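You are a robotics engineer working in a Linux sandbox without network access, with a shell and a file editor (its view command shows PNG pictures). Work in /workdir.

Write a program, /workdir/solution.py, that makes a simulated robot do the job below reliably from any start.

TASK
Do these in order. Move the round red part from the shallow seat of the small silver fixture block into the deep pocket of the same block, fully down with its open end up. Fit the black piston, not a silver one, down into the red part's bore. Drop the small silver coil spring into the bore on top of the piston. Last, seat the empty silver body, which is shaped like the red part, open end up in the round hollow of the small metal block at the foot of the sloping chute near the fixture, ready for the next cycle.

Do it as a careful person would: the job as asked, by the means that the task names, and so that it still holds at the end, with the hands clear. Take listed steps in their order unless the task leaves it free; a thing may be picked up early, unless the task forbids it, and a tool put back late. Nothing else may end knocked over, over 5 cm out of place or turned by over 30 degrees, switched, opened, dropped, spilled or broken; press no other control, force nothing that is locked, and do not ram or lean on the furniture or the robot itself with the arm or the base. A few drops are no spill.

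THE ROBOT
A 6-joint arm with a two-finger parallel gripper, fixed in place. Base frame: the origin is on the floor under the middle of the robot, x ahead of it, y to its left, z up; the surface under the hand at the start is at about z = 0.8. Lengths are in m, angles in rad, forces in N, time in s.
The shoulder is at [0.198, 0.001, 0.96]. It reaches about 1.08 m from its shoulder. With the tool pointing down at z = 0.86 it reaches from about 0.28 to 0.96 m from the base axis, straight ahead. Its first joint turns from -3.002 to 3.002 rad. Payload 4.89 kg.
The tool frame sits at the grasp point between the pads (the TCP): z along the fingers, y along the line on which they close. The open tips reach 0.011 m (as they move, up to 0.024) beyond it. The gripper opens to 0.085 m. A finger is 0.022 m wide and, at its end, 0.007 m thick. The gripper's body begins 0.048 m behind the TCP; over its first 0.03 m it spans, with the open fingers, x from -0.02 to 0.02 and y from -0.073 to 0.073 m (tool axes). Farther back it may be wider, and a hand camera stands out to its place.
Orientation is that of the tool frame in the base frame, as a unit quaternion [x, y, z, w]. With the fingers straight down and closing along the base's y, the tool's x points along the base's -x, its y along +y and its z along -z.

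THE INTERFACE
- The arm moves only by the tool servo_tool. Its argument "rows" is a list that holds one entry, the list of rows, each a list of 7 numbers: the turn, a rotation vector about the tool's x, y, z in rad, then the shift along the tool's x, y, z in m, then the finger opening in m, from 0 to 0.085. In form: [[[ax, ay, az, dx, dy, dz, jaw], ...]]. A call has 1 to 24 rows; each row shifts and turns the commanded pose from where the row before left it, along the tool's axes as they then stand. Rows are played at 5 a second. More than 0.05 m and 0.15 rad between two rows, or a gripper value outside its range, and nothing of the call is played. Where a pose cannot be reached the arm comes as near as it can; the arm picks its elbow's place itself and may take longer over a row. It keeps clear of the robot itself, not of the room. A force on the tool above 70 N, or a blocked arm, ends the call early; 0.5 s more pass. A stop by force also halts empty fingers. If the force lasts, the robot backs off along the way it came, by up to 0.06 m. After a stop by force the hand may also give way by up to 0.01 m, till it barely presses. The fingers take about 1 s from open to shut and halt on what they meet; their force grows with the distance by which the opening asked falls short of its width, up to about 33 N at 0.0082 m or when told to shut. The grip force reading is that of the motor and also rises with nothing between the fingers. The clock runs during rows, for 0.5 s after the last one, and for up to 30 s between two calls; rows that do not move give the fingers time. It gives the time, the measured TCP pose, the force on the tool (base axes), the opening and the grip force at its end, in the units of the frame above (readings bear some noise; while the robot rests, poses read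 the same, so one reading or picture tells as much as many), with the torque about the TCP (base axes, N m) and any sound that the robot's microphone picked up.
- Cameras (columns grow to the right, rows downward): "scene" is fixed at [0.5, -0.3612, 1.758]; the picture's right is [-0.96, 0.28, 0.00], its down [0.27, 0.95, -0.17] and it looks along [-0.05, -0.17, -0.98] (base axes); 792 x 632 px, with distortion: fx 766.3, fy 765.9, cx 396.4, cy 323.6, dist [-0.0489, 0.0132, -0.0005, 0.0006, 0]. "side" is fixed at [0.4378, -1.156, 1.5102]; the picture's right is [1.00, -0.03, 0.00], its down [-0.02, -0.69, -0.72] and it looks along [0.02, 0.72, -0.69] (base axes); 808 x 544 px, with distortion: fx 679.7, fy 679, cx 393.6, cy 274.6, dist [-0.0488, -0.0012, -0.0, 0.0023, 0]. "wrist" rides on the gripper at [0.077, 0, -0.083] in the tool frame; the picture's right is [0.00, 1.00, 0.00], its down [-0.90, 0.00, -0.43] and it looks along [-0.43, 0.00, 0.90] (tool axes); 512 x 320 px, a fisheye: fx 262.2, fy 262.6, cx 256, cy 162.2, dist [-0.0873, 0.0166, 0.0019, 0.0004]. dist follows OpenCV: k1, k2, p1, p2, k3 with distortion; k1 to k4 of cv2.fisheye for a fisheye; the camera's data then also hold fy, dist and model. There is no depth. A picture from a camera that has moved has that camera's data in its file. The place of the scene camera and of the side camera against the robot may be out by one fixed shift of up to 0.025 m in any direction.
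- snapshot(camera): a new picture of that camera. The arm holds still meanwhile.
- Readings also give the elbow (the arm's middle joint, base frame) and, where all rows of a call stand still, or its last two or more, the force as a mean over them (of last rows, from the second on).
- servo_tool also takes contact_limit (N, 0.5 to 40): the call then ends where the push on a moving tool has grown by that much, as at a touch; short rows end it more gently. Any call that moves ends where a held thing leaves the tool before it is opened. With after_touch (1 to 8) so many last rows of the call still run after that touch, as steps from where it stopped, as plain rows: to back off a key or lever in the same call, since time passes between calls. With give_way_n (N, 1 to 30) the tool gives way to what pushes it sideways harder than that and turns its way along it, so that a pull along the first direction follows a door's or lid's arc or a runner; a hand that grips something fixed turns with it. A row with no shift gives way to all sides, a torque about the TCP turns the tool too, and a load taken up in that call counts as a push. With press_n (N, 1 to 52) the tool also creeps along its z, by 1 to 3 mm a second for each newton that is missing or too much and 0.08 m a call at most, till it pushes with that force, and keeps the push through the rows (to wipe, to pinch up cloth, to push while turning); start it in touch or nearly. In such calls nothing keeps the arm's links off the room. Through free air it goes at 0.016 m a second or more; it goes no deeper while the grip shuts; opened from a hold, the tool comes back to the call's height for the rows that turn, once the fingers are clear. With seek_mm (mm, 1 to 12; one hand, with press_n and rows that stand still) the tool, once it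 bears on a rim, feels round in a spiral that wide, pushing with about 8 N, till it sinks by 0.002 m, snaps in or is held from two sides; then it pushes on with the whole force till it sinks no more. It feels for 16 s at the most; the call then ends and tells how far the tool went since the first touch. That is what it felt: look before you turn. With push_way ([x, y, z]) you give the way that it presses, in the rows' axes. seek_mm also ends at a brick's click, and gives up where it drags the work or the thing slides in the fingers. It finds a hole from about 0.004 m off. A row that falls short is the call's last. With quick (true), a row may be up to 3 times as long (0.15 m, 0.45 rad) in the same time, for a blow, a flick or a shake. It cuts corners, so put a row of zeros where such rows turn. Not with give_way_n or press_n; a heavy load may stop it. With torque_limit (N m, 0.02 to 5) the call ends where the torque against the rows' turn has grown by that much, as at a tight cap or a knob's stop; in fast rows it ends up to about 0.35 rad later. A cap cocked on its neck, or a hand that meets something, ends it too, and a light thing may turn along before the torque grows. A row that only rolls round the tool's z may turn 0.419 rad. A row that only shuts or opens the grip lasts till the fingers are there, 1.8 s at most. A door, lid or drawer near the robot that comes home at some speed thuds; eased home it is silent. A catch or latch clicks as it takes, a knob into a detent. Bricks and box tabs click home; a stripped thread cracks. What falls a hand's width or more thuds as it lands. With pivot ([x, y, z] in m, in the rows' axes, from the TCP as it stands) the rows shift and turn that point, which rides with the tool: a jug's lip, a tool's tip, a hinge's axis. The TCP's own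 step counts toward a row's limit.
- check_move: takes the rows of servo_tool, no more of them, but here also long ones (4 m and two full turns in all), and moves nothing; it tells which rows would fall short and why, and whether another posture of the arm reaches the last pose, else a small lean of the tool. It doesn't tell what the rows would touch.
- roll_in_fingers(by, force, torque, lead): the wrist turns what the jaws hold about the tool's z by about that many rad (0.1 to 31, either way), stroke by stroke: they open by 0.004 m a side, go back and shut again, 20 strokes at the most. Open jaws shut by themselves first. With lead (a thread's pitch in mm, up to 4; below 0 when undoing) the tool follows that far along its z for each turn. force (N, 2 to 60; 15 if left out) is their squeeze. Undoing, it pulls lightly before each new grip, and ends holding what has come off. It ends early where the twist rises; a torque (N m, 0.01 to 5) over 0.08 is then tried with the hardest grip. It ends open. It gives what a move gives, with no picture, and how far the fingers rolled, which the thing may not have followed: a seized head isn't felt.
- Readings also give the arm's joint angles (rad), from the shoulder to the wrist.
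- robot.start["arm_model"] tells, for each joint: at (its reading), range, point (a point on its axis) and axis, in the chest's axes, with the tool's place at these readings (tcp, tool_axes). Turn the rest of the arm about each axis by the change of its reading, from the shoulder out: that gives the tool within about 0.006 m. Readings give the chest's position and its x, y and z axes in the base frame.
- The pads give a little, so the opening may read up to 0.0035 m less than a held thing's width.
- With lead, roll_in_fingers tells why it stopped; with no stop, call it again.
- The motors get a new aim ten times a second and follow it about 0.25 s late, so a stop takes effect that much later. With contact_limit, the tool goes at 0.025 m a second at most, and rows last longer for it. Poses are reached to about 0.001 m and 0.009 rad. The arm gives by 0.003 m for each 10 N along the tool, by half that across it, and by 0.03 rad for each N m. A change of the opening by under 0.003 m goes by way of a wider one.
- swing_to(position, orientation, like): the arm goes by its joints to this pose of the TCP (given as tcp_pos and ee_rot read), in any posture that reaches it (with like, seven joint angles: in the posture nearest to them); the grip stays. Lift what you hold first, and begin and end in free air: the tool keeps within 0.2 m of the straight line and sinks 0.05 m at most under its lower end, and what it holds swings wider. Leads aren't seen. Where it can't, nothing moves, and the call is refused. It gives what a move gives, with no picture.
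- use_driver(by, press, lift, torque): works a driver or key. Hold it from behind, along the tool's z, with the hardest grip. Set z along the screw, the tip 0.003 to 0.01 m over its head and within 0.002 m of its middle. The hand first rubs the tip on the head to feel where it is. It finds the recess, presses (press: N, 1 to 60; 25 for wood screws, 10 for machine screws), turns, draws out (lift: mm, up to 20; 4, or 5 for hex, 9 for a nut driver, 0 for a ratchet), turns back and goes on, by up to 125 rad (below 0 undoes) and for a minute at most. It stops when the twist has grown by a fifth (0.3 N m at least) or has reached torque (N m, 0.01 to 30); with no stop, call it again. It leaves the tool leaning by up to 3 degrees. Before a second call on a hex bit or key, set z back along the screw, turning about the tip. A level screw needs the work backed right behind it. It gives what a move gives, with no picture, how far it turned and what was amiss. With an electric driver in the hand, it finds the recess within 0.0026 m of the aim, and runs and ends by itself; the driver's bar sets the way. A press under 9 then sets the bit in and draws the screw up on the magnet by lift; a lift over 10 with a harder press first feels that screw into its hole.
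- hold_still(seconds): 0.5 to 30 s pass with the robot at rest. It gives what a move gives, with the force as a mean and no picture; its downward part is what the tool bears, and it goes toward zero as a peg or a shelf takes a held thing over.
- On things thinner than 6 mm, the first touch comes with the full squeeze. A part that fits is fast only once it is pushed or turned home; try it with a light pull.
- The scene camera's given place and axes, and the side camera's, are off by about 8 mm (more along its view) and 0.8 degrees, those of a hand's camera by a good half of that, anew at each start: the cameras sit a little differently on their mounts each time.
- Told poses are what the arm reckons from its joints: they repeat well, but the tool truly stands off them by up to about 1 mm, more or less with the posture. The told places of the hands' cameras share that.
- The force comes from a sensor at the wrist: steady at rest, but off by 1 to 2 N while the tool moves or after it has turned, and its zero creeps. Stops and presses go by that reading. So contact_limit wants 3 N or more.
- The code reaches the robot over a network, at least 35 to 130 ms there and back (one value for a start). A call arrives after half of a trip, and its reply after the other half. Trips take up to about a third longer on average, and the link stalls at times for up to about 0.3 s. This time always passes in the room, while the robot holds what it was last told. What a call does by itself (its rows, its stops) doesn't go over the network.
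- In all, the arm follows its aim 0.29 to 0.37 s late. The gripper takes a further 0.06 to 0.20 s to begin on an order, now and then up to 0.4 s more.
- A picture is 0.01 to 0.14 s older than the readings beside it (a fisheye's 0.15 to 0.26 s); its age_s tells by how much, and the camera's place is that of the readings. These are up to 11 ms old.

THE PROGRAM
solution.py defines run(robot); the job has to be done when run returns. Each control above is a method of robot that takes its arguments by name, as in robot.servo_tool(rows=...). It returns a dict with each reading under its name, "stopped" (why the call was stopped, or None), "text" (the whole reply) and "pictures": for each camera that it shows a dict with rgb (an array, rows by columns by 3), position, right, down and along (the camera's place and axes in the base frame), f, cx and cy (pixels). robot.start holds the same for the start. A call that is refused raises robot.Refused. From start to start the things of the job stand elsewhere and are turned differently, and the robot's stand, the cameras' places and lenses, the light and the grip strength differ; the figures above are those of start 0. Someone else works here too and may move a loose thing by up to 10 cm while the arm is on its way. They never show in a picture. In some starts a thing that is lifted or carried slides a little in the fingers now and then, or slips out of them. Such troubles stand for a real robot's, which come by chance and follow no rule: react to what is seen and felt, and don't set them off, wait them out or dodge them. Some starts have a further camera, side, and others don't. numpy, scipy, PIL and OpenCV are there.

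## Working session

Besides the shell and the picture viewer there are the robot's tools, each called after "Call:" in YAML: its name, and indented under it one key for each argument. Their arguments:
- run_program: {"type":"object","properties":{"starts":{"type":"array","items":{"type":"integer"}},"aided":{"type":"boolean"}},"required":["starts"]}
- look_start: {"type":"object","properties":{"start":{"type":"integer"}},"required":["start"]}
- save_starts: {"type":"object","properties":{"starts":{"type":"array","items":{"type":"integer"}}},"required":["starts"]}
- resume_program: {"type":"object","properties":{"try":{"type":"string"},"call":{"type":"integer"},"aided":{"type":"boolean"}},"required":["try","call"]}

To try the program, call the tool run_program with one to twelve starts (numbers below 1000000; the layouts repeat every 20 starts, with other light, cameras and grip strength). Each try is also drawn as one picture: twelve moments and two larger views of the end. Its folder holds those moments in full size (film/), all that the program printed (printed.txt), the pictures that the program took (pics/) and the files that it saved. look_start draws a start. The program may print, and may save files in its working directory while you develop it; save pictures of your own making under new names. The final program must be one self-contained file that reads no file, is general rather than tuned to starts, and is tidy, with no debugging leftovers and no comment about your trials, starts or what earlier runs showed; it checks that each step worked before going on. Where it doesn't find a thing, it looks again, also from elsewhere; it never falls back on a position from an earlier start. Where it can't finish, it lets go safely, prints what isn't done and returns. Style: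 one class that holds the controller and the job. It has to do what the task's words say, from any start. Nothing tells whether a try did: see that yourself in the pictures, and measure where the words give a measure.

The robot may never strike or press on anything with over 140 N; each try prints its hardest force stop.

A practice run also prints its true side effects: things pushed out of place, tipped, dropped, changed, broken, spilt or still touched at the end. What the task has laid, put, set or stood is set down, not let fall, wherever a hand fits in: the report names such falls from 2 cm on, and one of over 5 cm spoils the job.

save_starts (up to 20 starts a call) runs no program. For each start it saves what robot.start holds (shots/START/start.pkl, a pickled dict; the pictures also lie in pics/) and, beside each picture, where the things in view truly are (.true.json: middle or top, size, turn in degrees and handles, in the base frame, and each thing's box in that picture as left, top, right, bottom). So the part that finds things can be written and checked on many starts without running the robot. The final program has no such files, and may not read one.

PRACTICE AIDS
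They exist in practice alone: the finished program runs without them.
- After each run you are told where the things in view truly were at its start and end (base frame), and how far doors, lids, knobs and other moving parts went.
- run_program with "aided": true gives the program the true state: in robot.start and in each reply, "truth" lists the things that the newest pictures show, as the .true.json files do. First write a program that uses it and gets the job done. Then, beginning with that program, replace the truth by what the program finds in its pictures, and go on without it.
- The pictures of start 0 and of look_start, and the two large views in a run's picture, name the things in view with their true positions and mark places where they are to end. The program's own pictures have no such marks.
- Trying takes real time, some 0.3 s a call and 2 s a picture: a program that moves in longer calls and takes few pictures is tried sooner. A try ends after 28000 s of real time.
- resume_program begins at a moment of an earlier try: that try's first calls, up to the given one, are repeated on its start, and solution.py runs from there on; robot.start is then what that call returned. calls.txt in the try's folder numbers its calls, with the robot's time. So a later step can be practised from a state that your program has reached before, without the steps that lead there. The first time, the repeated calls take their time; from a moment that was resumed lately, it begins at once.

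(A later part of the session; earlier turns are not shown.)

```bash
cd /workdir && wc -l dev/core.py && sed -n 1,330p dev/core.py
```

```text
812 dev/core.py
"""Builds a cylinder in the workstation's fixture and readies the next body at the foot of the chute.

Station coordinates (u, v, height) have their origin on the table under the fixture's shallow seat; u runs
toward the deep pocket and v toward the robot. A part's pose is the middle of its foot and its rotation.
A curve is an array of (point, tangent) pairs. A turn of the hand counts from "camera toward +v".
"""
import cv2
import numpy as np
from scipy import ndimage
from scipy.optimize import least_squares
from scipy.spatial.transform import Rotation

UP, UPRIGHT = np.array([0.0, 0.0, 1.0]), np.eye(3)
DEG = np.pi / 180

# Parts. The red part and the silver body are both "cups". A shape is a stack of (radius, bottom, top).
RED, BODY, PISTON, SILVER_PISTON, SPRING = "red part", "silver body", "black piston", "silver piston", "spring"
CUP_RADIUS, CUP_HEIGHT, COUNTERBORE_RADIUS, BORE_RADIUS, BORE_TOP = 0.0199, 0.025, 0.01575, 0.01055, 0.021
SHAPES = {
    RED: [(CUP_RADIUS, 0.0, CUP_HEIGHT)],
    BODY: [(CUP_RADIUS, 0.0, CUP_HEIGHT)],
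    PISTON: [(0.010, 0.0, 0.003), (0.004, 0.003, 0.019)],
    SILVER_PISTON: [(0.008, 0.0, 0.003), (0.004, 0.003, 0.019)],
    SPRING: [(0.008, 0.0, 0.020)],
}
GRIP_LEVEL = {RED: 0.017, BODY: 0.013, PISTON: 0.011, SPRING: 0.011}  # fingertips above the part's foot

# Station, in station coordinates; the nest's outlines are in its own axes, x toward the chute.
NOMINAL_TABLE_Z = 0.8
BLOCK_OUTLINE = [(-0.042, -0.0256), (0.0782, -0.0256), (0.0782, 0.0256), (-0.042, 0.0256), (-0.042, -0.0256)]
BLOCK_TOP, SEAT_FLOOR, POCKET_FLOOR = 0.0303, 0.027, 0.014
POCKET_U, POCKET_MOUTH_RADIUS, SCREW_HOLE_RADIUS = 0.0475, 0.02355, 0.006
NEST_PLACE, NEST_YAW, NEST_TOP, NEST_FLOOR = (0.171, -0.017), -36 * DEG, 0.038, 0.030
NEST_OUTLINE = [(0.016, 0.0268), (-0.028, 0.0268), (-0.028, -0.0268), (0.016, -0.0268)]
NEST_HOLLOW = [(0.016, 0.022), (-0.004, 0.022), (-0.022, 0.009), (-0.022, -0.009), (-0.004, -0.022), (0.016, -0.022)]
TABLE_BEGIN, TABLE_END, GATE_V = 0.16, 0.48, 0.23  # along v: the bare table, and where ways into the station begin

# Handling.
WIDE_OPEN = 0.085
TRAVEL_HEIGHT, CLOSE_HEIGHT = 0.10, 0.06  # of the empty tool, over the station and over the table
CARRY_OVER_TABLE, CARRY_OVER_STATION = 0.035, 0.058  # of a carried part's foot
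MAX_LEAN = 35 * DEG
TOUCH = 3.5
TRIES = 7
MOUNT_SPREAD = np.array([0.004, 0.004, 0.010, 0.012, 0.012, 0.012])
PROBES = 0.002 * np.array([(0, 0), (1, 0), (-1, 0), (0, 1), (0, -1), (2, 0), (-2, 0)])  # along the tool's x and y


class Assembler:
    def __init__(self, robot):
        self.robot = robot
        self.state = robot.start
        self.aim_pos, self.aim_rot = self.tool()
        self.jaw = WIDE_OPEN
        self.mount = np.zeros(6)  # error of the hand camera's told place: shift and turn, in its own axes
        self.origin = self.yaw = None  # the station's frame
        self.red = None  # foot of the red part, once it is in the pocket
        self.held = self.in_hand = self.taken_from = None

    # ---------------------------------------------------------------- geometry

    @staticmethod
    def turned(vector):
        return cv2.Rodrigues(np.array(vector, float))[0]

    def about_z(self, angle):
        return self.turned(UP * angle)

    def at(self, u, v, height):
        return self.origin + self.about_z(self.yaw) @ [u, v, height]

    def local(self, points):
        return (points - self.origin) @ self.about_z(self.yaw)

    def over(self, point, height):
        return np.array([point[0], point[1], self.origin[2] + height])

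    def on_table(self, point):
        return self.local(point)[1] > TABLE_BEGIN

    def hand(self, turn=0.0, lean=0.0):
        """Rotation of the tool pointing down, turned about the vertical and leaning about its closing line."""
        return self.about_z(self.yaw + np.pi / 2 + turn) @ np.diag([1.0, -1.0, -1.0]) @ self.turned([0, lean, 0])

    @staticmethod
    def tip_reach(opening):
        """How far the fingertips, which swing on links, stand beyond the TCP."""
        return np.sqrt(0.0572 ** 2 - (opening / 2 - 0.0054) ** 2) - 0.033

    @staticmethod
    def grid(centre, cells, step):
        ticks = np.arange(-cells, cells + 1) * step
        return centre + np.dstack([*np.meshgrid(ticks, ticks), np.zeros((len(ticks), len(ticks)))])

    @staticmethod
    def circle(centre, radius, count=60):
        angles = np.linspace(0, 2 * np.pi, count, endpoint=False)
        radial = np.c_[np.cos(angles), np.sin(angles), np.zeros(count)]
        return np.stack([centre + radius * radial, np.cross(UP, radial)], axis=1)

    @staticmethod
    def polyline(corners, height):
        pieces = []
        for a, b in zip(corners, corners[1:]):
            a, b = np.array([*a, height]), np.array([*b, height])
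            length = np.linalg.norm(b - a)
            pieces += [[a + (b - a) * t, (b - a) / length] for t in np.linspace(0.08, 0.92, int(length / 0.0025))]
        return np.array(pieces)

    @staticmethod
    def placed(curve, position, rotation=UPRIGHT):
        curve = curve @ rotation.T
        curve[:, 0] += position
        return curve

    def cup_rims(self, foot, rotation=UPRIGHT):
        rims = [self.circle(UP * CUP_HEIGHT, CUP_RADIUS), self.circle(UP * CUP_HEIGHT, COUNTERBORE_RADIUS, 30),
                self.circle(UP * BORE_TOP, BORE_RADIUS)]
        return self.placed(np.vstack(rims), foot, rotation)

    def fixture_edges(self, origin, yaw):
        edges = [self.polyline(BLOCK_OUTLINE, BLOCK_TOP),
                 self.circle([POCKET_U, 0, BLOCK_TOP], POCKET_MOUTH_RADIUS, 80),
                 self.circle([POCKET_U, 0, POCKET_FLOOR], SCREW_HOLE_RADIUS, 20)]
        return self.placed(np.vstack(edges), origin, self.about_z(yaw))

    def nest_edges(self, place):
        edges = [self.polyline(NEST_OUTLINE, NEST_TOP), self.polyline(NEST_HOLLOW, NEST_TOP)]
        return self.placed(np.vstack(edges), self.over(place, 0), self.about_z(place[2]))

    # ---------------------------------------------------------------- arm

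    def tool(self):
        return np.array(self.state["tcp_pos"]), Rotation.from_quat(self.state["ee_rot"]).as_matrix()

    def move(self, target, rotation=None, speed=0.2, limit=None):
        """Straight move of the tool; False if it was stopped. Rows are relative, so their sum is kept as the aim."""
        start, facing = self.aim_pos, self.aim_rot
        way = target - start
        turn = np.zeros(3) if rotation is None else self.turn_to(rotation)
        count = int(np.ceil(max(np.linalg.norm(way) * 5 / speed, np.linalg.norm(turn) / 0.13, 1)))
        rows = []
        for share in np.arange(1, count + 1) / count:
            shift = np.round((start + share * way - self.aim_pos) @ self.aim_rot, 4)
            step = np.round(self.turn_to(facing @ self.turned(share * turn)), 3)
            self.aim_pos, self.aim_rot = self.aim_pos + self.aim_rot @ shift, self.aim_rot @ self.turned(step)
            rows.append(np.r_[step, shift, self.jaw].tolist())
        rows.append([0.0] * 6 + [self.jaw])
        options = {"contact_limit": limit} if limit else {}
        for first in range(0, count, 24):
            self.state = self.robot.servo_tool(rows=[rows[first:first + 24]], **options)
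            position, measured = self.tool()
            if self.state["stopped"]:
                if "row's line" in self.state["stopped"] and rotation is None:
                    self.aim_pos = start + way * ((position - start) @ way) / max(way @ way, 1e-12)
                else:
                    self.aim_pos, self.aim_rot = position, measured
                return False
        if not limit:
            self.aim_pos = self.aim_pos + 0.4 * (position - self.aim_pos)
            self.aim_rot = self.aim_rot @ self.turned(0.2 * self.turn_to(measured))
        return True

    def turn_to(self, rotation):
        return Rotation.from_matrix(self.aim_rot.T @ rotation).as_rotvec()

    def settle(self, target, rotation):
        for _ in range(4):
            if not self.move(target, rotation, speed=0.06):
                return False
            if np.linalg.norm((self.tool()[0] - target)[:2]) < 0.0003:
                break
        return True

    def gates(self, start, goal):
        """The station is entered and left straight along v, clear of its tall magazine."""
        if self.on_table(start) == self.on_table(goal):
            return []
        return [self.at(self.local(goal if self.on_table(start) else start)[0], GATE_V, 0)]

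    def travel(self, point, height, turn=0.0):
        """Takes the empty hand to a height over a point: up, across and down."""
        gates = self.gates(self.aim_pos, point)
        level = max(self.local(self.aim_pos)[2], height, TRAVEL_HEIGHT if gates else 0)
        if level > self.local(self.aim_pos)[2] + 0.015:
            self.move(self.over(self.aim_pos, level))
        self.jaw = WIDE_OPEN
        for stop in gates + [point]:
            self.move(self.over(stop, level), self.hand(turn))
        if level > height + 0.002:
            self.move(self.over(point, height))

    def set_jaw(self, opening):
        self.jaw = float(opening)
        self.state = self.robot.servo_tool(rows=[[[0.0] * 6 + [self.jaw]] * 3])

    # ---------------------------------------------------------------- cameras

    def view_of(self, pictures, name):
        picture = pictures[name]
        axes = Rotation.from_matrix(np.array([picture[key] for key in ("right", "down", "along")]).T).as_matrix()
        return dict(picture, axes=axes, on_hand=name == "wrist", tool=self.tool())

    def look(self):
        return self.view_of(self.robot.snapshot(camera="wrist")["pictures"], "wrist")

    def look_around(self, point, height, turns):
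        views = []
        for turn in turns:
            self.travel(point, height, turn * DEG)
            views.append(self.look())
        return views

    def camera(self, view):
        position, axes = np.array(view["position"]), view["axes"]
        if view["on_hand"]:
            return position + axes @ self.mount[:3], axes @ self.turned(self.mount[3:])
        return position, axes

    def project(self, view, points):
        position, axes = self.camera(view)
        x, y, z = np.moveaxis((points - position) @ axes, -1, 0)
        k = view.get("dist", np.zeros(5))
        if view.get("model") == "fisheye":
            r = np.hypot(x, y) + 1e-12
            angle = np.arctan2(r, z)
            s = angle ** 2
            scale = angle * (1 + s * (k[0] + s * (k[1] + s * (k[2] + s * k[3])))) / r
            x, y = x * scale, y * scale
        else:
            x, y = x / np.maximum(z, 1e-3), y / np.maximum(z, 1e-3)
            s = np.minimum(x * x + y * y, 1.5)
            scale = 1 + s * (k[0] + s * (k[1] + s * k[4]))
            x, y = (x * scale + 2 * k[2] * x * y + k[3] * (s + 2 * x * x),
                    y * scale + 2 * k[3] * x * y + k[2] * (s + 2 * y * y))
        return np.stack([view["f"] * x + view["cx"], view.get("fy", view["f"]) * y + view["cy"]], axis=-1)

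    def cast(self, view, pixels, z):
        """Where the rays through pixels meet the level plane at z."""
        lens = np.array([[view["f"], 0, view["cx"]], [0, view.get("fy", view["f"]), view["cy"]], [0, 0, 1]])
        undistort = cv2.fisheye.undistortPoints if view.get("model") == "fisheye" else cv2.undistortPoints
        pixels = np.array(pixels, float)
        flat = undistort(pixels.reshape(-1, 1, 2), lens, np.array(view.get("dist", np.zeros(5)), float))
        position, axes = self.camera(view)
        rays = flat.reshape(pixels.shape) @ axes[:, :2].T + axes[:, 2]
        return position + rays * (z - position[2]) / np.minimum(rays[..., 2:], -1e-3)

    @staticmethod
    def sample(image, pixels, interpolation=cv2.INTER_LINEAR):
        return cv2.remap(image, pixels.astype(np.float32), None, interpolation, borderMode=cv2.BORDER_REPLICATE)

    @staticmethod
    def inside(view, pixels, margin=4):
        height, width = view["rgb"].shape[:2]
        return ((pixels >= margin) & (pixels < [width - margin, height - margin])).all(axis=-1)

    # ---------------------------------------------------------------- fitting edges

    def trace(self, view, curve):
        """A curve's pixels and its normals there."""
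        pixels = self.project(view, curve[:, 0])
        along = self.project(view, curve[:, 0] + 1e-4 * curve[:, 1]) - pixels
        along /= np.linalg.norm(along, axis=1, keepdims=True) + 1e-12
        return pixels, np.c_[along[:, 1], -along[:, 0]]

    @staticmethod
    def edge_field(view):
        """Directions of the picture's edges as doubled angles, of length up to 1."""
        if "edge_field" not in view:
            image = cv2.GaussianBlur(view["rgb"].astype(np.float32), (0, 0), 0.8)
            gx, gy = (cv2.Sobel(image, cv2.CV_32F, *order, scale=1 / 8) for order in ((1, 0), (0, 1)))
            field = np.dstack([(gx * gx - gy * gy).mean(axis=2), (2 * gx * gy).mean(axis=2)])
            view["edge_field"] = field / (np.linalg.norm(field, axis=2, keepdims=True) + 16)
        return view["edge_field"]

    def search(self, views, curve, span=0.0):
        """Score, up to 1, and level shift with which a curve lies best on the edges in the views."""
        shifts = self.grid(0.0, round(span / 0.001), 0.001).reshape(-1, 3)
        scores = 0.0
        for view in views:
            nx, ny = self.trace(view, curve)[1].T
            pixels = self.project(view, curve[None, :, 0] + shifts[:, None])
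            agreement = (self.sample(self.edge_field(view), pixels) * np.c_[nx * nx - ny * ny, 2 * nx * ny]).sum(axis=2)
            scores += (agreement * self.inside(view, pixels)).mean(axis=1) / len(views)
        return float(scores.max()), shifts[scores.argmax()]

    def match(self, view, curve, reach):
        """The edge points within reach pixels of a curve, with normals and weights."""
        pixels, normals = self.trace(view, curve)
        steps = np.arange(-reach - 2, reach + 2.01, 0.25)
        image = view["rgb"].astype(np.float32)
        across = pixels[:, None] + normals[:, None] * steps[:, None]
        along = normals[:, None, ::-1] * [1, -1]
        profile = np.mean([self.sample(image, across + k * along, cv2.INTER_CUBIC) for k in (-1, 0, 1)], axis=0)
        slope = 4 * np.linalg.norm(ndimage.gaussian_filter1d(profile, 2.4, axis=1, order=1), axis=2)
        peaks = (slope >= np.roll(slope, 1, 1)) & (slope > np.roll(slope, -1, 1)) & (abs(steps) <= reach)
        merit = np.minimum(slope / 25, 1) * peaks * np.exp(-0.5 * (steps / reach) ** 2)
        index, best = np.arange(len(pixels)), np.clip(merit.argmax(axis=1), 1, len(steps) - 2)
        before, peak, after = (slope[index, best + k] for k in (-1, 0, 1))
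        refinement = 0.125 * (before - after) / np.minimum(before - 2 * peak + after, -1e-6)
        offset = steps[best] + np.clip(refinement, -0.25, 0.25)
        return pixels + normals * offset[:, None], normals, merit[index, best] * self.inside(view, pixels)

    @staticmethod
    def robust(errors, scale):
        return scale * np.sign(errors) * np.sqrt(np.log1p((errors / scale) ** 2))

    def fit(self, views, model, guess, spread, reaches=(3, 2, 1.5), shifts=None, calibrate=False):
        """The values for a model of edges that suit the views best; with calibrate, the camera's mount too."""
        size = len(guess)
        centre, spread, scaled = np.array(guess, float), np.array(spread, float), np.zeros(size)
        if calibrate:
            centre, spread = np.r_[centre, np.zeros(6)], np.r_[spread, MOUNT_SPREAD]
            scaled = np.r_[scaled, self.mount / MOUNT_SPREAD]

        def unpack(scaled):
            values = centre + scaled * spread
            if calibrate:
                self.mount = values[size:]
            return values[:size]

        def residuals(scaled, matches, softness):
            points = model(unpack(scaled))[:, 0]
            errors = [weights * self.robust(((self.project(view, points) - found) * normals).sum(axis=1), softness)
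                      for view, (found, normals, weights) in zip(views, matches)]
            return np.concatenate([scaled, *errors])

        for reach in reaches:
            curve = model(unpack(scaled))
            matches = [self.match(view, self.placed(curve, shift), reach)
```

```bash
cd /workdir && sed -n 330,640p dev/core.py
```

```text
            matches = [self.match(view, self.placed(curve, shift), reach)
                       for view, shift in zip(views, shifts or [0.0] * len(views))]
            scaled = least_squares(residuals, scaled, args=(matches, 4.0 if shifts else reach / 4), max_nfev=30).x
            shifts = None
        return unpack(scaled)

    def fit_cup(self, views, near, span=0.015):
        """Score, foot and rotation of the cup, level or tilted, whose mouth is near a point."""
        def pose(values):
            rotation = self.turned([*values[3:], 0])
            return values[:3] - rotation[:, 2] * CUP_HEIGHT, rotation

        def model(values):
            return self.cup_rims(*pose(values))

        def sighted(tilt, heading):
            guess = np.r_[near, tilt * np.cos(heading), tilt * np.sin(heading)]
            scores, shifts = zip(*(self.search([view], model(guess), span) for view in views))
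            return sum(scores), guess, shifts

        tilted = [sighted(tilt * DEG, heading * DEG) for tilt in (14, 30) for heading in range(0, 360, 30)]
        fits = [self.fit(views, model, guess, [0.02] * 3 + [0.3] * 2, (4, 4, 3, 2, 1.5), shifts)
                for _, guess, shifts in [sighted(0, 0)] + sorted(tilted, key=lambda entry: -entry[0])[:3]]
        return max(((self.search(views, model(values))[0], *pose(values)) for values in fits), key=lambda fit: fit[0])

    # ---------------------------------------------------------------- finding the station

    @staticmethod
    def blob(points):
        """Middle and size, in pixels, of the hull around picture points."""
        moments = cv2.moments(cv2.convexHull(points.astype(np.float32)))
        area = max(moments["m00"], 1e-6)
        return np.array([moments["m10"] / area, moments["m01"] / area, np.sqrt(area)])

    def cup_blob(self, view, foot):
        rims = np.vstack([self.circle(foot + UP * height, CUP_RADIUS, 30) for height in (0.003, CUP_HEIGHT)])
        return self.blob(self.project(view, rims[:, 0]))

    def red_spots(self, view, z):
        """Foot and blob of each red patch as large as the red part standing at z, the likeliest first."""
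        r, g, b = np.moveaxis(cv2.GaussianBlur(view["rgb"], (0, 0), 0.8).astype(float), -1, 0)
        mask = (r > 1.7 * np.maximum(g, b) + 10) & (g < b + 0.22 * r)
        spots = []
        for contour in cv2.findContours(mask.astype(np.uint8), cv2.RETR_EXTERNAL, cv2.CHAIN_APPROX_SIMPLE)[0]:
            blob = self.blob(contour)
            foot = self.cast(view, blob[:2], z + CUP_HEIGHT / 2) - UP * CUP_HEIGHT / 2
            ratio = blob[2] / self.cup_blob(view, foot)[2]
            if blob[2] > 5 and 0.5 < ratio < 1.35 and 0.3 < np.hypot(*foot[:2]) < 1.05:
                spots.append((abs(np.log(ratio)), foot, blob))
        return [spot[1:] for spot in sorted(spots, key=lambda spot: spot[0])]

    def sight_fixture(self, view, yaws):
        """Sets the station's frame roughly from one view of the red part in the fixture."""
        sightings = [(*self.search([view], self.fixture_edges(foot - UP * SEAT_FLOOR, yaw), 0.005), foot, yaw)
                     for foot, _ in self.red_spots(view, NOMINAL_TABLE_Z + SEAT_FLOOR)[:3] for yaw in yaws]
        score, _, foot, yaw = max(sightings, key=lambda sighting: sighting[0], default=[0.0] * 4)
        if score < 0.3:
            return False
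        self.origin, self.yaw = foot - UP * SEAT_FLOOR, yaw
        return True

    def find_fixture(self):
        """Looks from high up where the fixed cameras show red, and failing that to both sides."""
        pictures = self.robot.start["pictures"]
        feet = [foot for name in pictures if name != "wrist"
                for foot, _ in self.red_spots(self.view_of(pictures, name), NOMINAL_TABLE_Z + SEAT_FLOOR)[:2]]
        lookouts = [(np.arctan2(y, x), np.clip(np.hypot(x, y) - 0.25, 0.45, 0.65)) for x, y, _ in feet]
        x, y, z = *self.aim_pos[:2], NOMINAL_TABLE_Z + 0.37
        lookouts += [(np.arctan2(y, x) + aside, 0.6) for aside in (0.0, 0.5, 1.0, -0.5, -1.0)]
        self.move(np.array([x, y, z]))
        for bearing, distance in lookouts:
            self.yaw = bearing + np.pi / 2
            self.move(self.about_z(bearing) @ [distance, 0, z], self.hand())
            if self.sight_fixture(self.look(), self.yaw + np.arange(-90, 91, 3) * DEG):
                self.move(self.at(0.03, 0.25, 0.2), self.hand())
                if self.calibrate() or self.calibrate():
                    return
                self.travel(self.at(0.03, 0.25, 0), 0.37)
        raise RuntimeError("the fixture with the red part was not found")

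    def align_on_red(self, views):
        """Corrects the frame and the camera's mount until the red part shows where it should in all views."""
        foot = self.at(0, 0, SEAT_FLOOR)
        seen = [(view, blob) for view in views for spot, blob in self.red_spots(view, foot[2])
                if np.linalg.norm(spot - foot) < 0.04]

        def residuals(scaled):
            self.mount = scaled[2:] * MOUNT_SPREAD
            self.origin = foot + [*scaled[:2] * 0.02, -SEAT_FLOOR]
            errors = [self.cup_blob(view, self.origin + UP * SEAT_FLOOR) - blob for view, blob in seen]
            return np.r_[scaled, 1.5 * self.robust(np.ravel(errors), 1.5)]

        def slopes(scaled):
            return np.array([residuals(scaled + step) - residuals(scaled - step) for step in np.eye(8) / 100]).T * 50

        residuals(least_squares(residuals, np.zeros(8), slopes).x)
        self.yaw = max(self.yaw + np.arange(-10, 10.1, 0.5) * DEG,
                       key=lambda yaw: self.search(views, self.fixture_edges(self.origin, yaw), 0.001)[0])

    def calibrate(self):
        """Measures the station's frame and the camera's mount: views from all round, and a touch for the height."""
        def model(values):
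            return np.vstack([self.fixture_edges(values[:3], values[3]),
                              self.cup_rims(values[:3] + [*values[4:], SEAT_FLOOR])])

        def refit():
            spread = [0.005, 0.005, 1e-5, 0.05, 0.001, 0.001]
            values = self.fit(views, model, np.r_[self.origin, self.yaw, 0, 0], spread, calibrate=True)
            self.origin, self.yaw = values[:3], values[3]
            return self.search(views, model(values))[0] > 0.6

        views = self.look_around(self.at(0.03, 0.02, 0), 0.17, [0])
        if not self.sight_fixture(views[0], self.yaw + np.arange(-8, 9) * DEG):
            return False
        for u, v, turn in ((0.03, 0, -125), (0.03, 0, -70), (0.08, -0.015, 0), (0.03, 0.01, 50), (0, 0, 0)):
            views += self.look_around(self.at(u, v, 0), TRAVEL_HEIGHT, [turn])
        self.align_on_red(views)
        if not refit():
            return False
        self.jaw = 2 * COUNTERBORE_RADIUS - 0.0025
        on_rim = self.at(0, 0, SEAT_FLOOR + CUP_HEIGHT + self.tip_reach(self.jaw))
        self.move(on_rim + UP * 0.014)
        missed = self.move(on_rim - UP * 0.015, speed=0.008, limit=TOUCH)
        error = UP * (self.tool()[0] - on_rim)
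        self.travel(self.origin, TRAVEL_HEIGHT)
        if missed:
            return False
        self.origin = self.origin + error
        self.mount[:3] += error @ views[-1]["axes"]
        return refit()

    def find_nest(self):
        """Middle of the nest's floor, and the level direction from there up the chute."""
        guess = np.r_[self.at(*NEST_PLACE, 0)[:2], self.yaw + NEST_YAW]
        for turns in ((-35, 54), (10, -80)):
            views = self.look_around(guess, 0.11, turns)
            shift = self.search(views, self.nest_edges(guess), 0.015)[1]
            place = self.fit(views, self.nest_edges, guess + shift, [0.005, 0.005, 0.05])
            if self.search(views, self.nest_edges(place))[0] > 0.3:
                return self.over(place, NEST_FLOOR), self.about_z(place[2])[:, 0]
        raise RuntimeError("the block at the foot of the chute was not found")

    def find_red(self):
        """Pose of the red part on or near the fixture."""
        middle = self.at(POCKET_U / 2, 0, SEAT_FLOOR)
        for height, turn in ((0.12, 0), (0.18, 45), (0.18, -45)):
            for foot, _ in self.red_spots(self.look_around(middle, height, [turn])[0], middle[2]):
                if np.linalg.norm(foot - middle) < 0.08:
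                    views = self.look_around(foot, TRAVEL_HEIGHT, (-60, 60, 0))
                    score, *pose = self.fit_cup(views, foot + UP * 0.02)
                    if score > 0.55:
                        return pose
        raise RuntimeError("the red part was not found with its open end up")

    # ---------------------------------------------------------------- finding loose parts

    def marks(self, view):
        """Maps of what stands out from the bare table, and from lines along it, by texture and by darkness."""
        if "marks" in view:
            return view["marks"]
        grey = view["rgb"].mean(axis=2, dtype=np.float32)
        pixels = np.dstack(np.indices(grey.shape)[::-1])
        ground = self.cast(view, pixels, self.origin[2])
        eye, (position, rotation) = self.camera(view)[0], view["tool"]
        start, rays = (eye - position) @ rotation, (ground - eye) @ rotation
        x, y, _ = np.moveaxis(start + rays * (self.tip_reach(WIDE_OPEN) - start[2]) / rays[..., 2:], -1, 0)
        past_fingers = (x > 0.015) | ((x > -0.02) & (abs(y) < WIDE_OPEN / 2 - 0.004))
        in_lens = np.linalg.norm(pixels - [view["cx"], view["cy"]], axis=2) < 0.85 * view["f"]
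        v = self.local(ground)[..., 1]
        seen = past_fingers & in_lens & self.inside(view, pixels, 1) & (TABLE_BEGIN < v) & (v < TABLE_END)

        smooth = cv2.GaussianBlur(grey, (0, 0), 0.8)
        layers = np.dstack([smooth, smooth - cv2.GaussianBlur(grey, (0, 0), 1.8)])
        plain = np.median([self.sample(layers, self.project(view, ground + self.about_z(self.yaw)[:, 0] * step))
                           for step in np.linspace(-0.036, 0.036, 13)], axis=0)
        energy, lines = (np.sqrt(cv2.GaussianBlur(layer[..., 1] ** 2, (0, 0), 1.2)) for layer in (layers - plain, plain))
        grain = max(1.0, 2.5 * np.median(energy[seen])) if seen.any() else 1.0
        maps = {"texture": np.clip((energy - grain - lines / 2) / 2, 0, 1) * seen,
                "dark": np.clip((0.6 - smooth / (plain[..., 0] + 1)) / 0.2, 0, 1) * seen}
        maps["any"] = np.maximum(maps["texture"], maps["dark"])
        maps["not clear"] = np.maximum(ndimage.grey_closing(maps["any"], 21), ~seen)
        view["marks"] = {kind: values.astype(np.float32) for kind, values in maps.items()}
        return view["marks"]

    def fit_outline(self, views, name, foot, rotation=UPRIGHT):
        """Score, up to 1, foot and rotation with which a small part's outline covers the marks near a place."""
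        step, half, span = 0.0005, 48, 24
        centre = foot + rotation[:, 2] * SHAPES[name][-1][2] / 2
        points = self.grid(centre, half + span, step)
        scores = 1.0
        for view in views:
            eye = self.camera(view)[0]
            shape = np.zeros((2 * half + 1, 2 * half + 1), np.uint8)
            for radius, *ends in SHAPES[name]:
                rims = np.vstack([self.circle(UP * end, radius, 24) for end in ends])
                rays = self.placed(rims, foot, rotation)[:, 0] - eye
                cells = (eye - centre + rays * (centre[2] - eye[2]) / rays[:, 2:])[:, :2] / step + half
                cv2.fillConvexPoly(shape, cv2.convexHull(np.round(cells * 16).astype(np.int32)), 255, cv2.LINE_AA, 4)
            kind, blur, gain = ("dark", 0.8, 1) if name == PISTON else ("texture", 1.6, 4)
            blur *= np.linalg.norm(centre - eye) / view["f"] / step
            shape = np.minimum(gain * cv2.GaussianBlur(shape.astype(np.float32) / 255, (0, 0), blur), 1)
            patch = self.sample(self.marks(view)[kind], self.project(view, points))
            common = 2 * np.maximum(cv2.matchTemplate(patch, shape, cv2.TM_CCORR), 0)
            scores *= (common / (common + cv2.matchTemplate(patch, shape, cv2.TM_SQDIFF))) ** (1 / len(views))
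        scores = ndimage.zoom(scores, (10 * span + 1) / len(scores))
        return float(scores.max()), self.grid(foot, 5 * span, step / 5).reshape(-1, 3)[scores.argmax()], rotation

    def fit_spring(self, views, spot):
        """Best fit of the spring, standing or lying; its score is 0 where a silver piston fits better."""
        radius, _, length = SHAPES[SPRING][0]
        fits = [self.fit_outline(views, SPRING, spot)]
        for heading in range(0, 180, 6):
            rotation = self.about_z(heading * DEG) @ self.turned([0, np.pi / 2, 0])
            fits.append(self.fit_outline(views, SPRING, spot + UP * radius - rotation[:, 2] * length / 2, rotation))
        score, *pose = max(fits, key=lambda fit: fit[0])
        return score if score > self.fit_outline(views, SILVER_PISTON, spot)[0] else 0.0, *pose

    def candidates(self, view, name):
        """Spots on the table that may be the part, the likeliest first."""
        points = self.grid(self.over(view["position"], 0.01), 150, 0.002)
        density = cv2.GaussianBlur(self.sample(self.marks(view)["any"], self.project(view, points)), (0, 0), 3)
        rated = []
        for point in points[(density > 0.35) & (density == ndimage.maximum_filter(density, 13))]:
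            spot = self.over(point, 0)
            if name == BODY:
                score, shift = self.search([view], self.cup_rims(spot), 0.025)
                rated.append((score - 0.5, spot + shift))
            else:
                score, spot, _ = self.fit_outline([view], name, spot)
                rated.append((score - 0.75, spot))
        return [spot for margin, spot in sorted(rated, key=lambda entry: -entry[0]) if margin > 0]

    def free_turn(self, views, name, foot):
        """The turn of the hand at which the fingers come down beside a part on the clearest ground."""
        across = SHAPES[name][0][0] + np.linspace(0.007, 0.021, 8)
        footprints = np.array([[[x, y, 0] for x in np.linspace(-0.014, 0.014, 15) for y in np.r_[across, -across]]])

        def crowding(turn):
            points = self.over(foot, 0.012) + footprints @ self.hand(turn).T
            taken = [self.sample(self.marks(view)["not clear"], self.project(view, points)) for view in views]
            return np.min(taken, axis=0).mean() + 0.02 * abs(turn)

        return min(np.arange(-90, 91, 15) * DEG, key=crowding)

    def examine(self, name, spot):
        """Foot, rotation and a free turn of the hand if a close look shows the part at a spot, else None."""
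        views = self.look_around(spot, CLOSE_HEIGHT, (-45, 45, 0))
        if name == BODY:
            _, foot, rotation = self.fit_cup(views, spot + UP * CUP_HEIGHT)
            found = min(self.search([view], self.cup_rims(foot, rotation))[0] for view in views) > 0.5
        else:
            score, foot, rotation = self.fit_spring(views, spot) if name == SPRING else self.fit_outline(views, name, spot)
            found = score > 0.8
        return (foot, rotation, self.free_turn(views, name, foot)) if found else None

    def find(self, name):
        """Sweeps the table for a loose part, again more closely and from other sides if need be."""
        for height, turn, extent, columns in ((0.15, 0, 0.28, 3), (0.12, 45, 0.4, 6), (0.12, -45, 0.4, 6)):
            waiting = [self.at(u, v, 0) for u in np.linspace(-extent, extent, columns) for v in (0.21, 0.36)]
            rejected = []
            while waiting and len(rejected) < 12:
                waiting.sort(key=lambda place: np.linalg.norm(place - self.aim_pos))
                spots = [spot for spot in self.candidates(self.look_around(waiting[0], height, [turn])[0], name)
                         if self.on_table(spot) and all(np.linalg.norm(spot - other) > 0.012 for other in rejected)]
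                if not spots:
                    waiting.pop(0)
                    continue
                found = self.examine(name, spots[0])
                if found:
                    return found
                rejected.append(spots[0])
        raise RuntimeError(f"the {name} was not found")

    # ---------------------------------------------------------------- handling parts

    def holding(self):
        if self.held and abs(self.state["opening"] - 2 * SHAPES[self.held][-1][0]) > 0.004:
            self.held = None
        return self.held is not None

    def grip(self, name, foot, rotation, turn=0.0):
        """Takes a part by its upper end; the hand leans toward that end if the part is tilted or lying."""
        axis, lean = rotation[:, 2], 0.0
        if axis[2] < np.cos(6 * DEG):
            turn = (np.arctan2(axis[1], axis[0]) - self.yaw) % np.pi - np.pi / 2
            lean = np.clip(-np.arctan2(axis @ self.hand(turn)[:, 0], axis[2]), -MAX_LEAN, MAX_LEAN)
        facing, width = self.hand(turn, lean), 2 * SHAPES[name][-1][0]
        target = foot + axis * GRIP_LEVEL[name] - facing[:, 2] * self.tip_reach(width)
        self.jaw = width + 0.013
        self.move(self.aim_pos, self.hand(turn))
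        self.settle(target - facing[:, 2] * 0.02, facing)
        if not self.move(target, speed=0.015, limit=TOUCH) and np.linalg.norm(self.tool()[0] - target) > 0.004:
            self.withdraw()
            return False
        self.set_jaw(max(width - 0.011, 0.0))
        self.held, self.taken_from = name, (self.over(foot, 0) if self.on_table(foot) else foot, turn)
        self.note_in_hand(foot, axis)
        if not self.holding():
            self.release(name)
            return False
        return True

    def note_in_hand(self, foot, axis):
        """Keeps the held part's foot and axis in tool coordinates; the pads centre it along y."""
        position, rotation = self.tool()
        self.in_hand = (foot - position) @ rotation * [1, 0, 1], axis @ rotation * [1, 0, 1]

    def held_foot(self):
        position, rotation = self.tool()
        return position + rotation @ self.in_hand[0]
```

```bash
cd /workdir && sed -n 640,1100p dev/core.py
```

```text
    def tool_for(self, foot, turn):
        """Pose of the tool that has the held part at a place, as upright as the hand may lean."""
        offset, axis = self.in_hand
        rotation = self.hand(turn, np.clip(np.arctan2(axis[0], -axis[2]), -MAX_LEAN, MAX_LEAN))
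        return foot - rotation @ offset, rotation

    def withdraw(self):
        self.move(self.aim_pos - self.aim_rot[:, 2] * 0.025, speed=0.05)

    def release(self, name):
        self.set_jaw(min(max(2 * SHAPES[name][-1][0], self.state["opening"]) + 0.011, WIDE_OPEN))
        self.held = None
        self.withdraw()

    def carry(self, goal, turn):
        """Lifts the held part and brings it over a place; False if it is lost on the way."""
        start = self.held_foot()
        gates = self.gates(start, goal)
        path = []
        for end in (start, goal):
            height = CARRY_OVER_TABLE if self.on_table(end) else CARRY_OVER_STATION
            if self.held == RED:
                height = BLOCK_TOP + 0.008
            path.append([self.over(point, height) for point in [end] + gates])
        arrived = self.move(self.aim_pos + path[0][0] - start, speed=0.06)
        for point in path[0][1:] + path[1][::-1]:
            arrived = arrived and self.holding() and self.move(*self.tool_for(point, turn), speed=0.12)
        if not arrived:
            self.state = self.robot.hold_still(seconds=1)
        return self.holding() and arrived

    def put_back(self):
        """Stands the held part down where it was taken."""
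        foot, turn = self.taken_from
        if self.holding() and (self.carry(foot, turn) or self.holding() and self.carry(foot, turn)):
            position, rotation = self.tool_for(foot, turn)
            heel = SHAPES[self.held][0][0] * np.linalg.norm((rotation @ self.in_hand[1])[:2])
            self.move(position + UP * (heel - 0.0005), speed=0.01, limit=TOUCH)
            self.release(self.held)

    def lower_into(self, place, mouth, turn, slack):
        """Lowers the held part's foot past a mouth to within slack of a place, feeling about where it catches."""
        for probe in PROBES:
            position, rotation = self.tool_for(place + self.hand(turn)[:, :2] @ probe, turn)
            above = position + UP * (mouth - self.local(place)[2] + 0.007)
            if not self.settle(above, rotation):
                break
            self.move(position, speed=0.005, limit=TOUCH)
            if self.holding() and self.held == PISTON and self.tool()[0][2] > position[2] + slack:
                self.state = self.robot.servo_tool(rows=[[[0.0] * 6 + [self.jaw]] * 5], press_n=5, seek_mm=5)
                self.aim_pos, self.aim_rot = self.tool()
                self.move(self.aim_pos + UP * max(position[2] - self.aim_pos[2], 0), speed=0.01)
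            if not self.holding():
                break
            if self.tool()[0][2] < position[2] + slack:
                return True
            self.move(self.aim_pos + UP * (above - self.aim_pos), speed=0.03)
        return False

    def check_cup_in_hand(self):
        """Takes account of a cup that has slid or tipped in the fingers."""
        axis = self.tool()[1] @ self.in_hand[1]
        score, foot, rotation = self.fit_cup([self.look()], self.held_foot() + axis * CUP_HEIGHT, 0.008)
        if score > 0.5 and (np.linalg.norm(foot - self.held_foot()) > 0.003
                            or np.linalg.norm(rotation[:, 2] - axis) > 3.5 * DEG):
            self.note_in_hand(foot, rotation[:, 2])

    def seat_cup(self, floor, mouth, turn, roomy_side=0.0):
        """Sets the held cup down on the floor of a hollow, entering toward its roomy side."""
        self.check_cup_in_hand()
        if not self.lower_into(floor + roomy_side - UP * 0.004, mouth, turn, slack=0.008):
            return
        if np.any(roomy_side):
            self.move(self.aim_pos + UP * 0.003, speed=0.02)
            self.move(self.aim_pos - 0.6 * roomy_side, speed=0.005, limit=TOUCH)
            self.move(self.aim_pos - UP * 0.008, speed=0.005, limit=TOUCH)
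        self.release(self.held)

    @staticmethod
    def rests_on(floor, foot, rotation):
        return np.linalg.norm(foot - floor) < 0.005 and abs(foot[2] - floor[2]) < 0.0025 and rotation[2, 2] > np.cos(4 * DEG)

    def insert(self):
        """Lowers the held piston or spring into the bore as far as the fingers can follow, and lets go."""
        name = self.held
        place = self.red + UP * (CUP_HEIGHT + 0.001 - GRIP_LEVEL[name])
        if not self.lower_into(place, POCKET_FLOOR + BORE_TOP, 0.0, slack=0.002):
            return
        if name == SPRING:  # too soft to be felt catching: a wiggle slips its end off the bore's edge
            centre = self.aim_pos
            for aside in (0.0015, -0.0015, 0.0):
                self.move(centre + self.hand()[:, 0] * aside, speed=0.005, limit=TOUCH)
        self.release(name)

    def bore_colours(self, view):
        """Red and silver pixels on rings of 1 to 19 mm around the red part's axis, as (rings, angles) masks."""
        rings = np.array([self.circle(self.red + UP * CUP_HEIGHT, 0.001 * radius)[:, 0] for radius in range(1, 20)])
        r, g, b = np.moveaxis(self.sample(view["rgb"].astype(np.float32), self.project(view, rings)), -1, 0)
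        redness = r - (g + b) / 2
        red = redness > 0.22 * np.median(redness[-3:])
        return red, ~red & (g > 0.27 * np.median(r[-3:]))

    def in_bore(self, name):
        """Whether the part shows inside the bore from above, with nothing standing out of it from aslant."""
        above, = self.look_around(self.red - self.hand(90 * DEG)[:, 0] * 0.065, TRAVEL_HEIGHT, [90])
        aslant, = self.look_around(self.red, TRAVEL_HEIGHT, [0])
        red, silver = self.bore_colours(above)
        clear = min(red[12:].mean(), self.bore_colours(aslant)[0][13:].mean()) > 0.95
        coil = silver[3:11].any(axis=0).mean() > 0.5
        return clear and red[:8].mean() < 0.3 and coil == (name == SPRING)

    # ---------------------------------------------------------------- the job

    def move_red(self):
        self.find_fixture()
        pose, pocket = (self.at(0, 0, SEAT_FLOOR), UPRIGHT), self.at(POCKET_U, 0, POCKET_FLOOR)
        for _ in range(TRIES):
            if self.grip(RED, *pose) and self.carry(pocket, 0.0):
                self.seat_cup(pocket, BLOCK_TOP, 0.0)
            self.put_back()
            pose = self.find_red()
            if self.rests_on(pocket, *pose):
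                self.red = self.over(pose[0] + pose[1][:, 2] * BORE_TOP, POCKET_FLOOR)
                return True
        return False

    def fill_bore(self, name):
        for _ in range(TRIES):
            foot, rotation, turn = self.find(name)
            if self.grip(name, foot, rotation, turn) and rotation[2, 2] > 0.9 and self.carry(self.red, 0.0):
                self.insert()
            self.put_back()
            if not self.on_table(self.aim_pos) and self.in_bore(name):
                return True
        return False

    def ready_body(self):
        floor, to_chute = self.find_nest()
        across_chute, askew = NEST_YAW + 90 * DEG, None
        for _ in range(TRIES):
            if self.grip(BODY, *(askew or self.find(BODY))) and self.carry(floor, across_chute):
                self.seat_cup(floor, NEST_TOP, across_chute, to_chute * 0.0025)
            self.put_back()
            askew = None
            if not self.on_table(self.aim_pos):
                score, *pose = self.fit_cup(self.look_around(floor, 0.11, (54, -5, -65)), floor + UP * CUP_HEIGHT, 0.025)
                if score > 0.45 and self.rests_on(floor, *pose):
                    return True
                if score > 0.45:
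                    askew = (*pose, across_chute)
        return False

    def run(self):
        steps = [("red part into the deep pocket", self.move_red),
                 ("black piston into the bore", lambda: self.fill_bore(PISTON)),
                 ("spring onto the piston", lambda: self.fill_bore(SPRING)),
                 ("silver body into the block at the chute", self.ready_body)]
        try:
            while steps and steps[0][1]():
                steps.pop(0)
        except (RuntimeError, self.robot.Refused) as error:
            print(f"Stopped: {error}")
        if steps:
            print("Not done: " + "; ".join(words for words, _ in steps))
        if self.holding():
            self.put_back()
        if self.origin is not None and not self.held:
            self.travel(self.at(self.local(self.aim_pos)[0], 0.3, 0), 0.2)


def run(robot):
    Assembler(robot).run()
```

```bash
cd /workdir && cat dev/wrap.py && cat dev/build.sh && cat dev/ev.py && cat dev/calls.py && cat dev/x1.py dev/x2.py; ls runs | tail -15
```

```text
import pickle, time
np.set_printoptions(precision=1, suppress=True, linewidth=200)
NAMES = {RED: 'red disc part', PISTON: 'wide plastic piston', SPRING: 'coil spring', BODY: 'wide-bore cylinder body', SILVER_PISTON: 'narrow aluminium piston'}
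MID = {RED: .0125, BODY: .0125, PISTON: .0095, SPRING: .006}

class Spy:
    def __init__(s, robot):
        s.r = robot; s.start = robot.start; s.Refused = robot.Refused; s.T = {}; s.calls = []; s.note(robot.start, 'start', {})
    def note(s, o, name, args):
        for t in o.get('truth') or []: s.T[t['name']] = t
        s.calls.append(dict(name=name, args=args, **{k: v for k, v in o.items() if k not in ('pictures', 'truth')}, truth={k: v for k, v in s.T.items() if k in NAMES.values()}))
        if o.get('stopped') and 'as much as' not in o['stopped']: print('!! call', len(s.calls) - 1, o['stopped'][:90], s.d.local(np.array(o['tcp_pos'])) * 1e3 if s.d.origin is not None else '')
        return o
    def __getattr__(s, n):
        return lambda **k: s.note(getattr(s.r, n)(**k), n, k)

class Dev(Assembler):
    log = []; tags = []
    def look(s):
        v = super().look(); c = dict(v); c['tag'] = '/'.join(s.tags); c['truth'] = dict(s.robot.T); c['mount'] = s.mount.copy(); c['origin'] = s.origin; c['yaw'] = s.yaw; c['call'] = len(s.robot.calls) - 1; c['red'] = s.red
        s.log.append(c); return v
    def show(s, x):
        if isinstance(x, (tuple, list)): return '(' + ' '.join(s.show(y) for y in x) + ')'
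        if isinstance(x, dict): return 'V'
        if isinstance(x, np.ndarray) and x.shape == (3, 3): return 'tilt%.1f' % np.degrees(np.arccos(min(1, x[2, 2])))
        if isinstance(x, np.ndarray) and x.shape == (3,) and x[2] > .5: return str(s.local(x) * 1e3)
        return '%.3f' % x if isinstance(x, float) else str(x)
    def true(s, n):
        t = s.robot.T.get(NAMES.get(n))
        return '' if not t else 'TRUE %s t%d' % (s.local(np.array(t['centre']) - UP * MID[n]) * 1e3, t['tilt'])

def traced(name):
    f = getattr(Dev, name)
    def g(s, *a, **k):
        part = a[0] if a and isinstance(a[0], str) else s.held
        if name == 'put_back' and not s.held: return f(s, *a, **k)
        s.tags.append(name + (':' + part if part else '')); n0 = len(s.robot.calls)
        try: r = f(s, *a, **k)
        finally: s.tags.pop()
        extra = ''
        if name == 'lower_into': extra = 'touches %d foot %s' % (sum('as much as' in (c.get('stopped') or '') for c in s.robot.calls[n0:]), s.show(s.held_foot()))
        if name == 'calibrate': extra = '%s %.2f %s' % (s.origin * 1e3, np.degrees(s.yaw), s.mount * 1e3)
        if name in ('grip', 'check_cup_in_hand', 'carry') and s.in_hand: extra = 'foot %s open %.4f' % (s.show(s.held_foot()), s.state['opening'])
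        print(' ' * len(s.tags) + name, part or '', '#%d v%d' % (len(s.robot.calls) - 1, len(s.log)), '->', s.show(r), extra, s.true(part or (RED if 'red' in name else BODY if 'body' in name else None)))
        return r
    setattr(Dev, name, g)

#EXTRA
for n in 'calibrate find_nest find_red fit_cup fit_spring examine find grip carry put_back lower_into check_cup_in_hand in_bore move_red fill_bore ready_body'.split(): traced(n)

def run(robot):
    spy = Spy(robot); d = spy.d = Dev(spy); t0 = time.process_time()
    try: d.run()
    finally:
        print('END t', d.state['t'], 'cpu', round(time.process_time() - t0), 'calls', len(spy.calls), 'views', len(d.log))
        pickle.dump(d.log, open('log.pkl', 'wb')); pickle.dump(spy.calls, open('calls.pkl', 'wb'))
        print('\n' * 3000)
#!/bin/bash
cd /workdir/dev
python - "$@" <<'P'
import sys
open('../solution.py','w').write(open('core.py').read()+open('wrap.py').read().replace('#EXTRA',''.join(open(f).read() for f in sys.argv[1:])))
P
import sys,re,numpy as np
for d in sys.argv[1:]:
    L=[l.strip() for l in open(d+'/printed.txt') if l.strip()]
    print('==',d[5:],L[-1] if L else '', 'rej',sum(l.startswith('examine') and 'None' in l for l in L))
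    for l in L:
        w=l.split()[0]; show=False
        V=[np.array(x.split(),float) for x in re.findall(r'\[([-\d. e]+)\]',l)]
        if w in('!!','Stopped:','Not','Traceback','>>') or 'False' in l or w=='put_back': show=True
        if w=='lower_into':
            n=int(re.search(r'touches (\d+)',l)[1]); show|=n>(1 if 'red' in l or 'body' in l else 0)
        if w in('find','grip','carry','check_cup_in_hand','lower_into','find_red') and 'TRUE' in l and len(V)>1:
            show|=abs(V[-1]-V[-2]+[0,0,.5]).max()>2.2 or int(l.split(' t')[-1])>2
        if w=='examine' and 'None' in l and 'spring' not in l: show=True
        if w=='fit_spring': show|=0<float(re.search(r'\((\S+)',l)[1])<.9
        if w=='fit_cup': show|=float(re.search(r'\((\S+)',l)[1])<.6 or float(re.search(r'tilt([\d.]+)',l)[1])>2.5
        if show: print('  ',re.sub(r' +',' ',l)[:150])
import sys,pickle,numpy as np
from scipy.spatial.transform import Rotation as Rot
C=pickle.load(open(sys.argv[1]+'/calls.pkl','rb')); a,b=int(sys.argv[2]),int(sys.argv[3])
for i in range(a,min(b,len(C))):
    c=C[i]
    if 'tcp_pos' not in c: continue
    t=[v for k,v in c['truth'].items() if sys.argv[4] in k]
    print(i,c['t'],c['tcp_pos'],c['ee_rot'][2:],c['wrist_force'],c['opening'],c['finger_force'],(c['stopped'] or '')[11:35],[(x['centre'],x['tilt']) for x in t])
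def lower_into(self, place, mouth, turn, slack):
    if self.held != PISTON: return Assembler.lower_into(self, place, mouth, turn, slack)
    for off in ((1,0),(0,-1.2),(-2,1),(3,0),(-3.5,-1)):
        position, rotation = self.tool_for(place + self.hand(turn)[:, :2] @ off * .001, turn)
        above = position + UP * (mouth - self.local(place)[2] + 0.007)
        self.settle(above, rotation); self.move(position, speed=0.005, limit=TOUCH)
        t=self.state['t']; f0=self.show(self.held_foot())
        self.state = self.robot.servo_tool(rows=[[[0.0]*6+[self.jaw]]*5], press_n=5, seek_mm=5)
        self.aim_pos, self.aim_rot = self.tool()
        self.look()
        print('>>', off, f0, self.show(self.held_foot()), self.true(PISTON), round(self.state['t']-t,1), self.state['wrist_force'], self.state['opening'], self.state['stopped'], self.state['text'].split('\n')[0][:200])
        self.move(self.aim_pos + UP*.02, speed=.02); self.look(); print('>>   up', self.show(self.held_foot()), self.true(PISTON))
    return Assembler.lower_into(self, place, mouth, turn, slack)
Dev.lower_into = lower_into
once = set()
def carry(self, goal, turn):
    rng = np.random.default_rng(int(abs(self.mount[0]) * 1e6) // 300)
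    if self.held == RED and RED not in once:
        once.add(RED); u = rng.uniform(.015, .043)
        Assembler.carry(self, self.at(u, rng.uniform(-.003, .003), 0), 0); self.set_jaw(.05); self.held = None; print('>> drop red', u); return False
    if self.held == SPRING and SPRING not in once:
        once.add(SPRING); t = rng.choice([-1, 1]) * rng.uniform(0.8, 1.57); p = self.held_foot()
        self.move(self.aim_pos + UP * .04); R = self.hand(t, .95)
        self.move(self.over(p, .06) - R @ self.in_hand[0], R); self.move(self.over(p, .012) - R @ self.in_hand[0], limit=5)
        self.release(SPRING); self.move(self.aim_pos + UP * .06); print('>> lay spring', t); return False
    if self.held == BODY and BODY not in once:
        once.add(BODY); o = [rng.uniform(-.008, -.002), rng.uniform(-.008, .008), 0]
        Assembler.carry(self, goal + o, turn); self.move(self.aim_pos - UP * .016); self.set_jaw(.05); self.held = None; print('>> drop body', o); return False
    return Assembler.carry(self, goal, turn)
Dev.carry = carry
010_start14
010_start2
010_start3
011_start100
011_start101
011_start102
011_start103
011_start104
011_start105
011_start106
011_start107
011_start108
011_start109
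011_start110
011_start113
```

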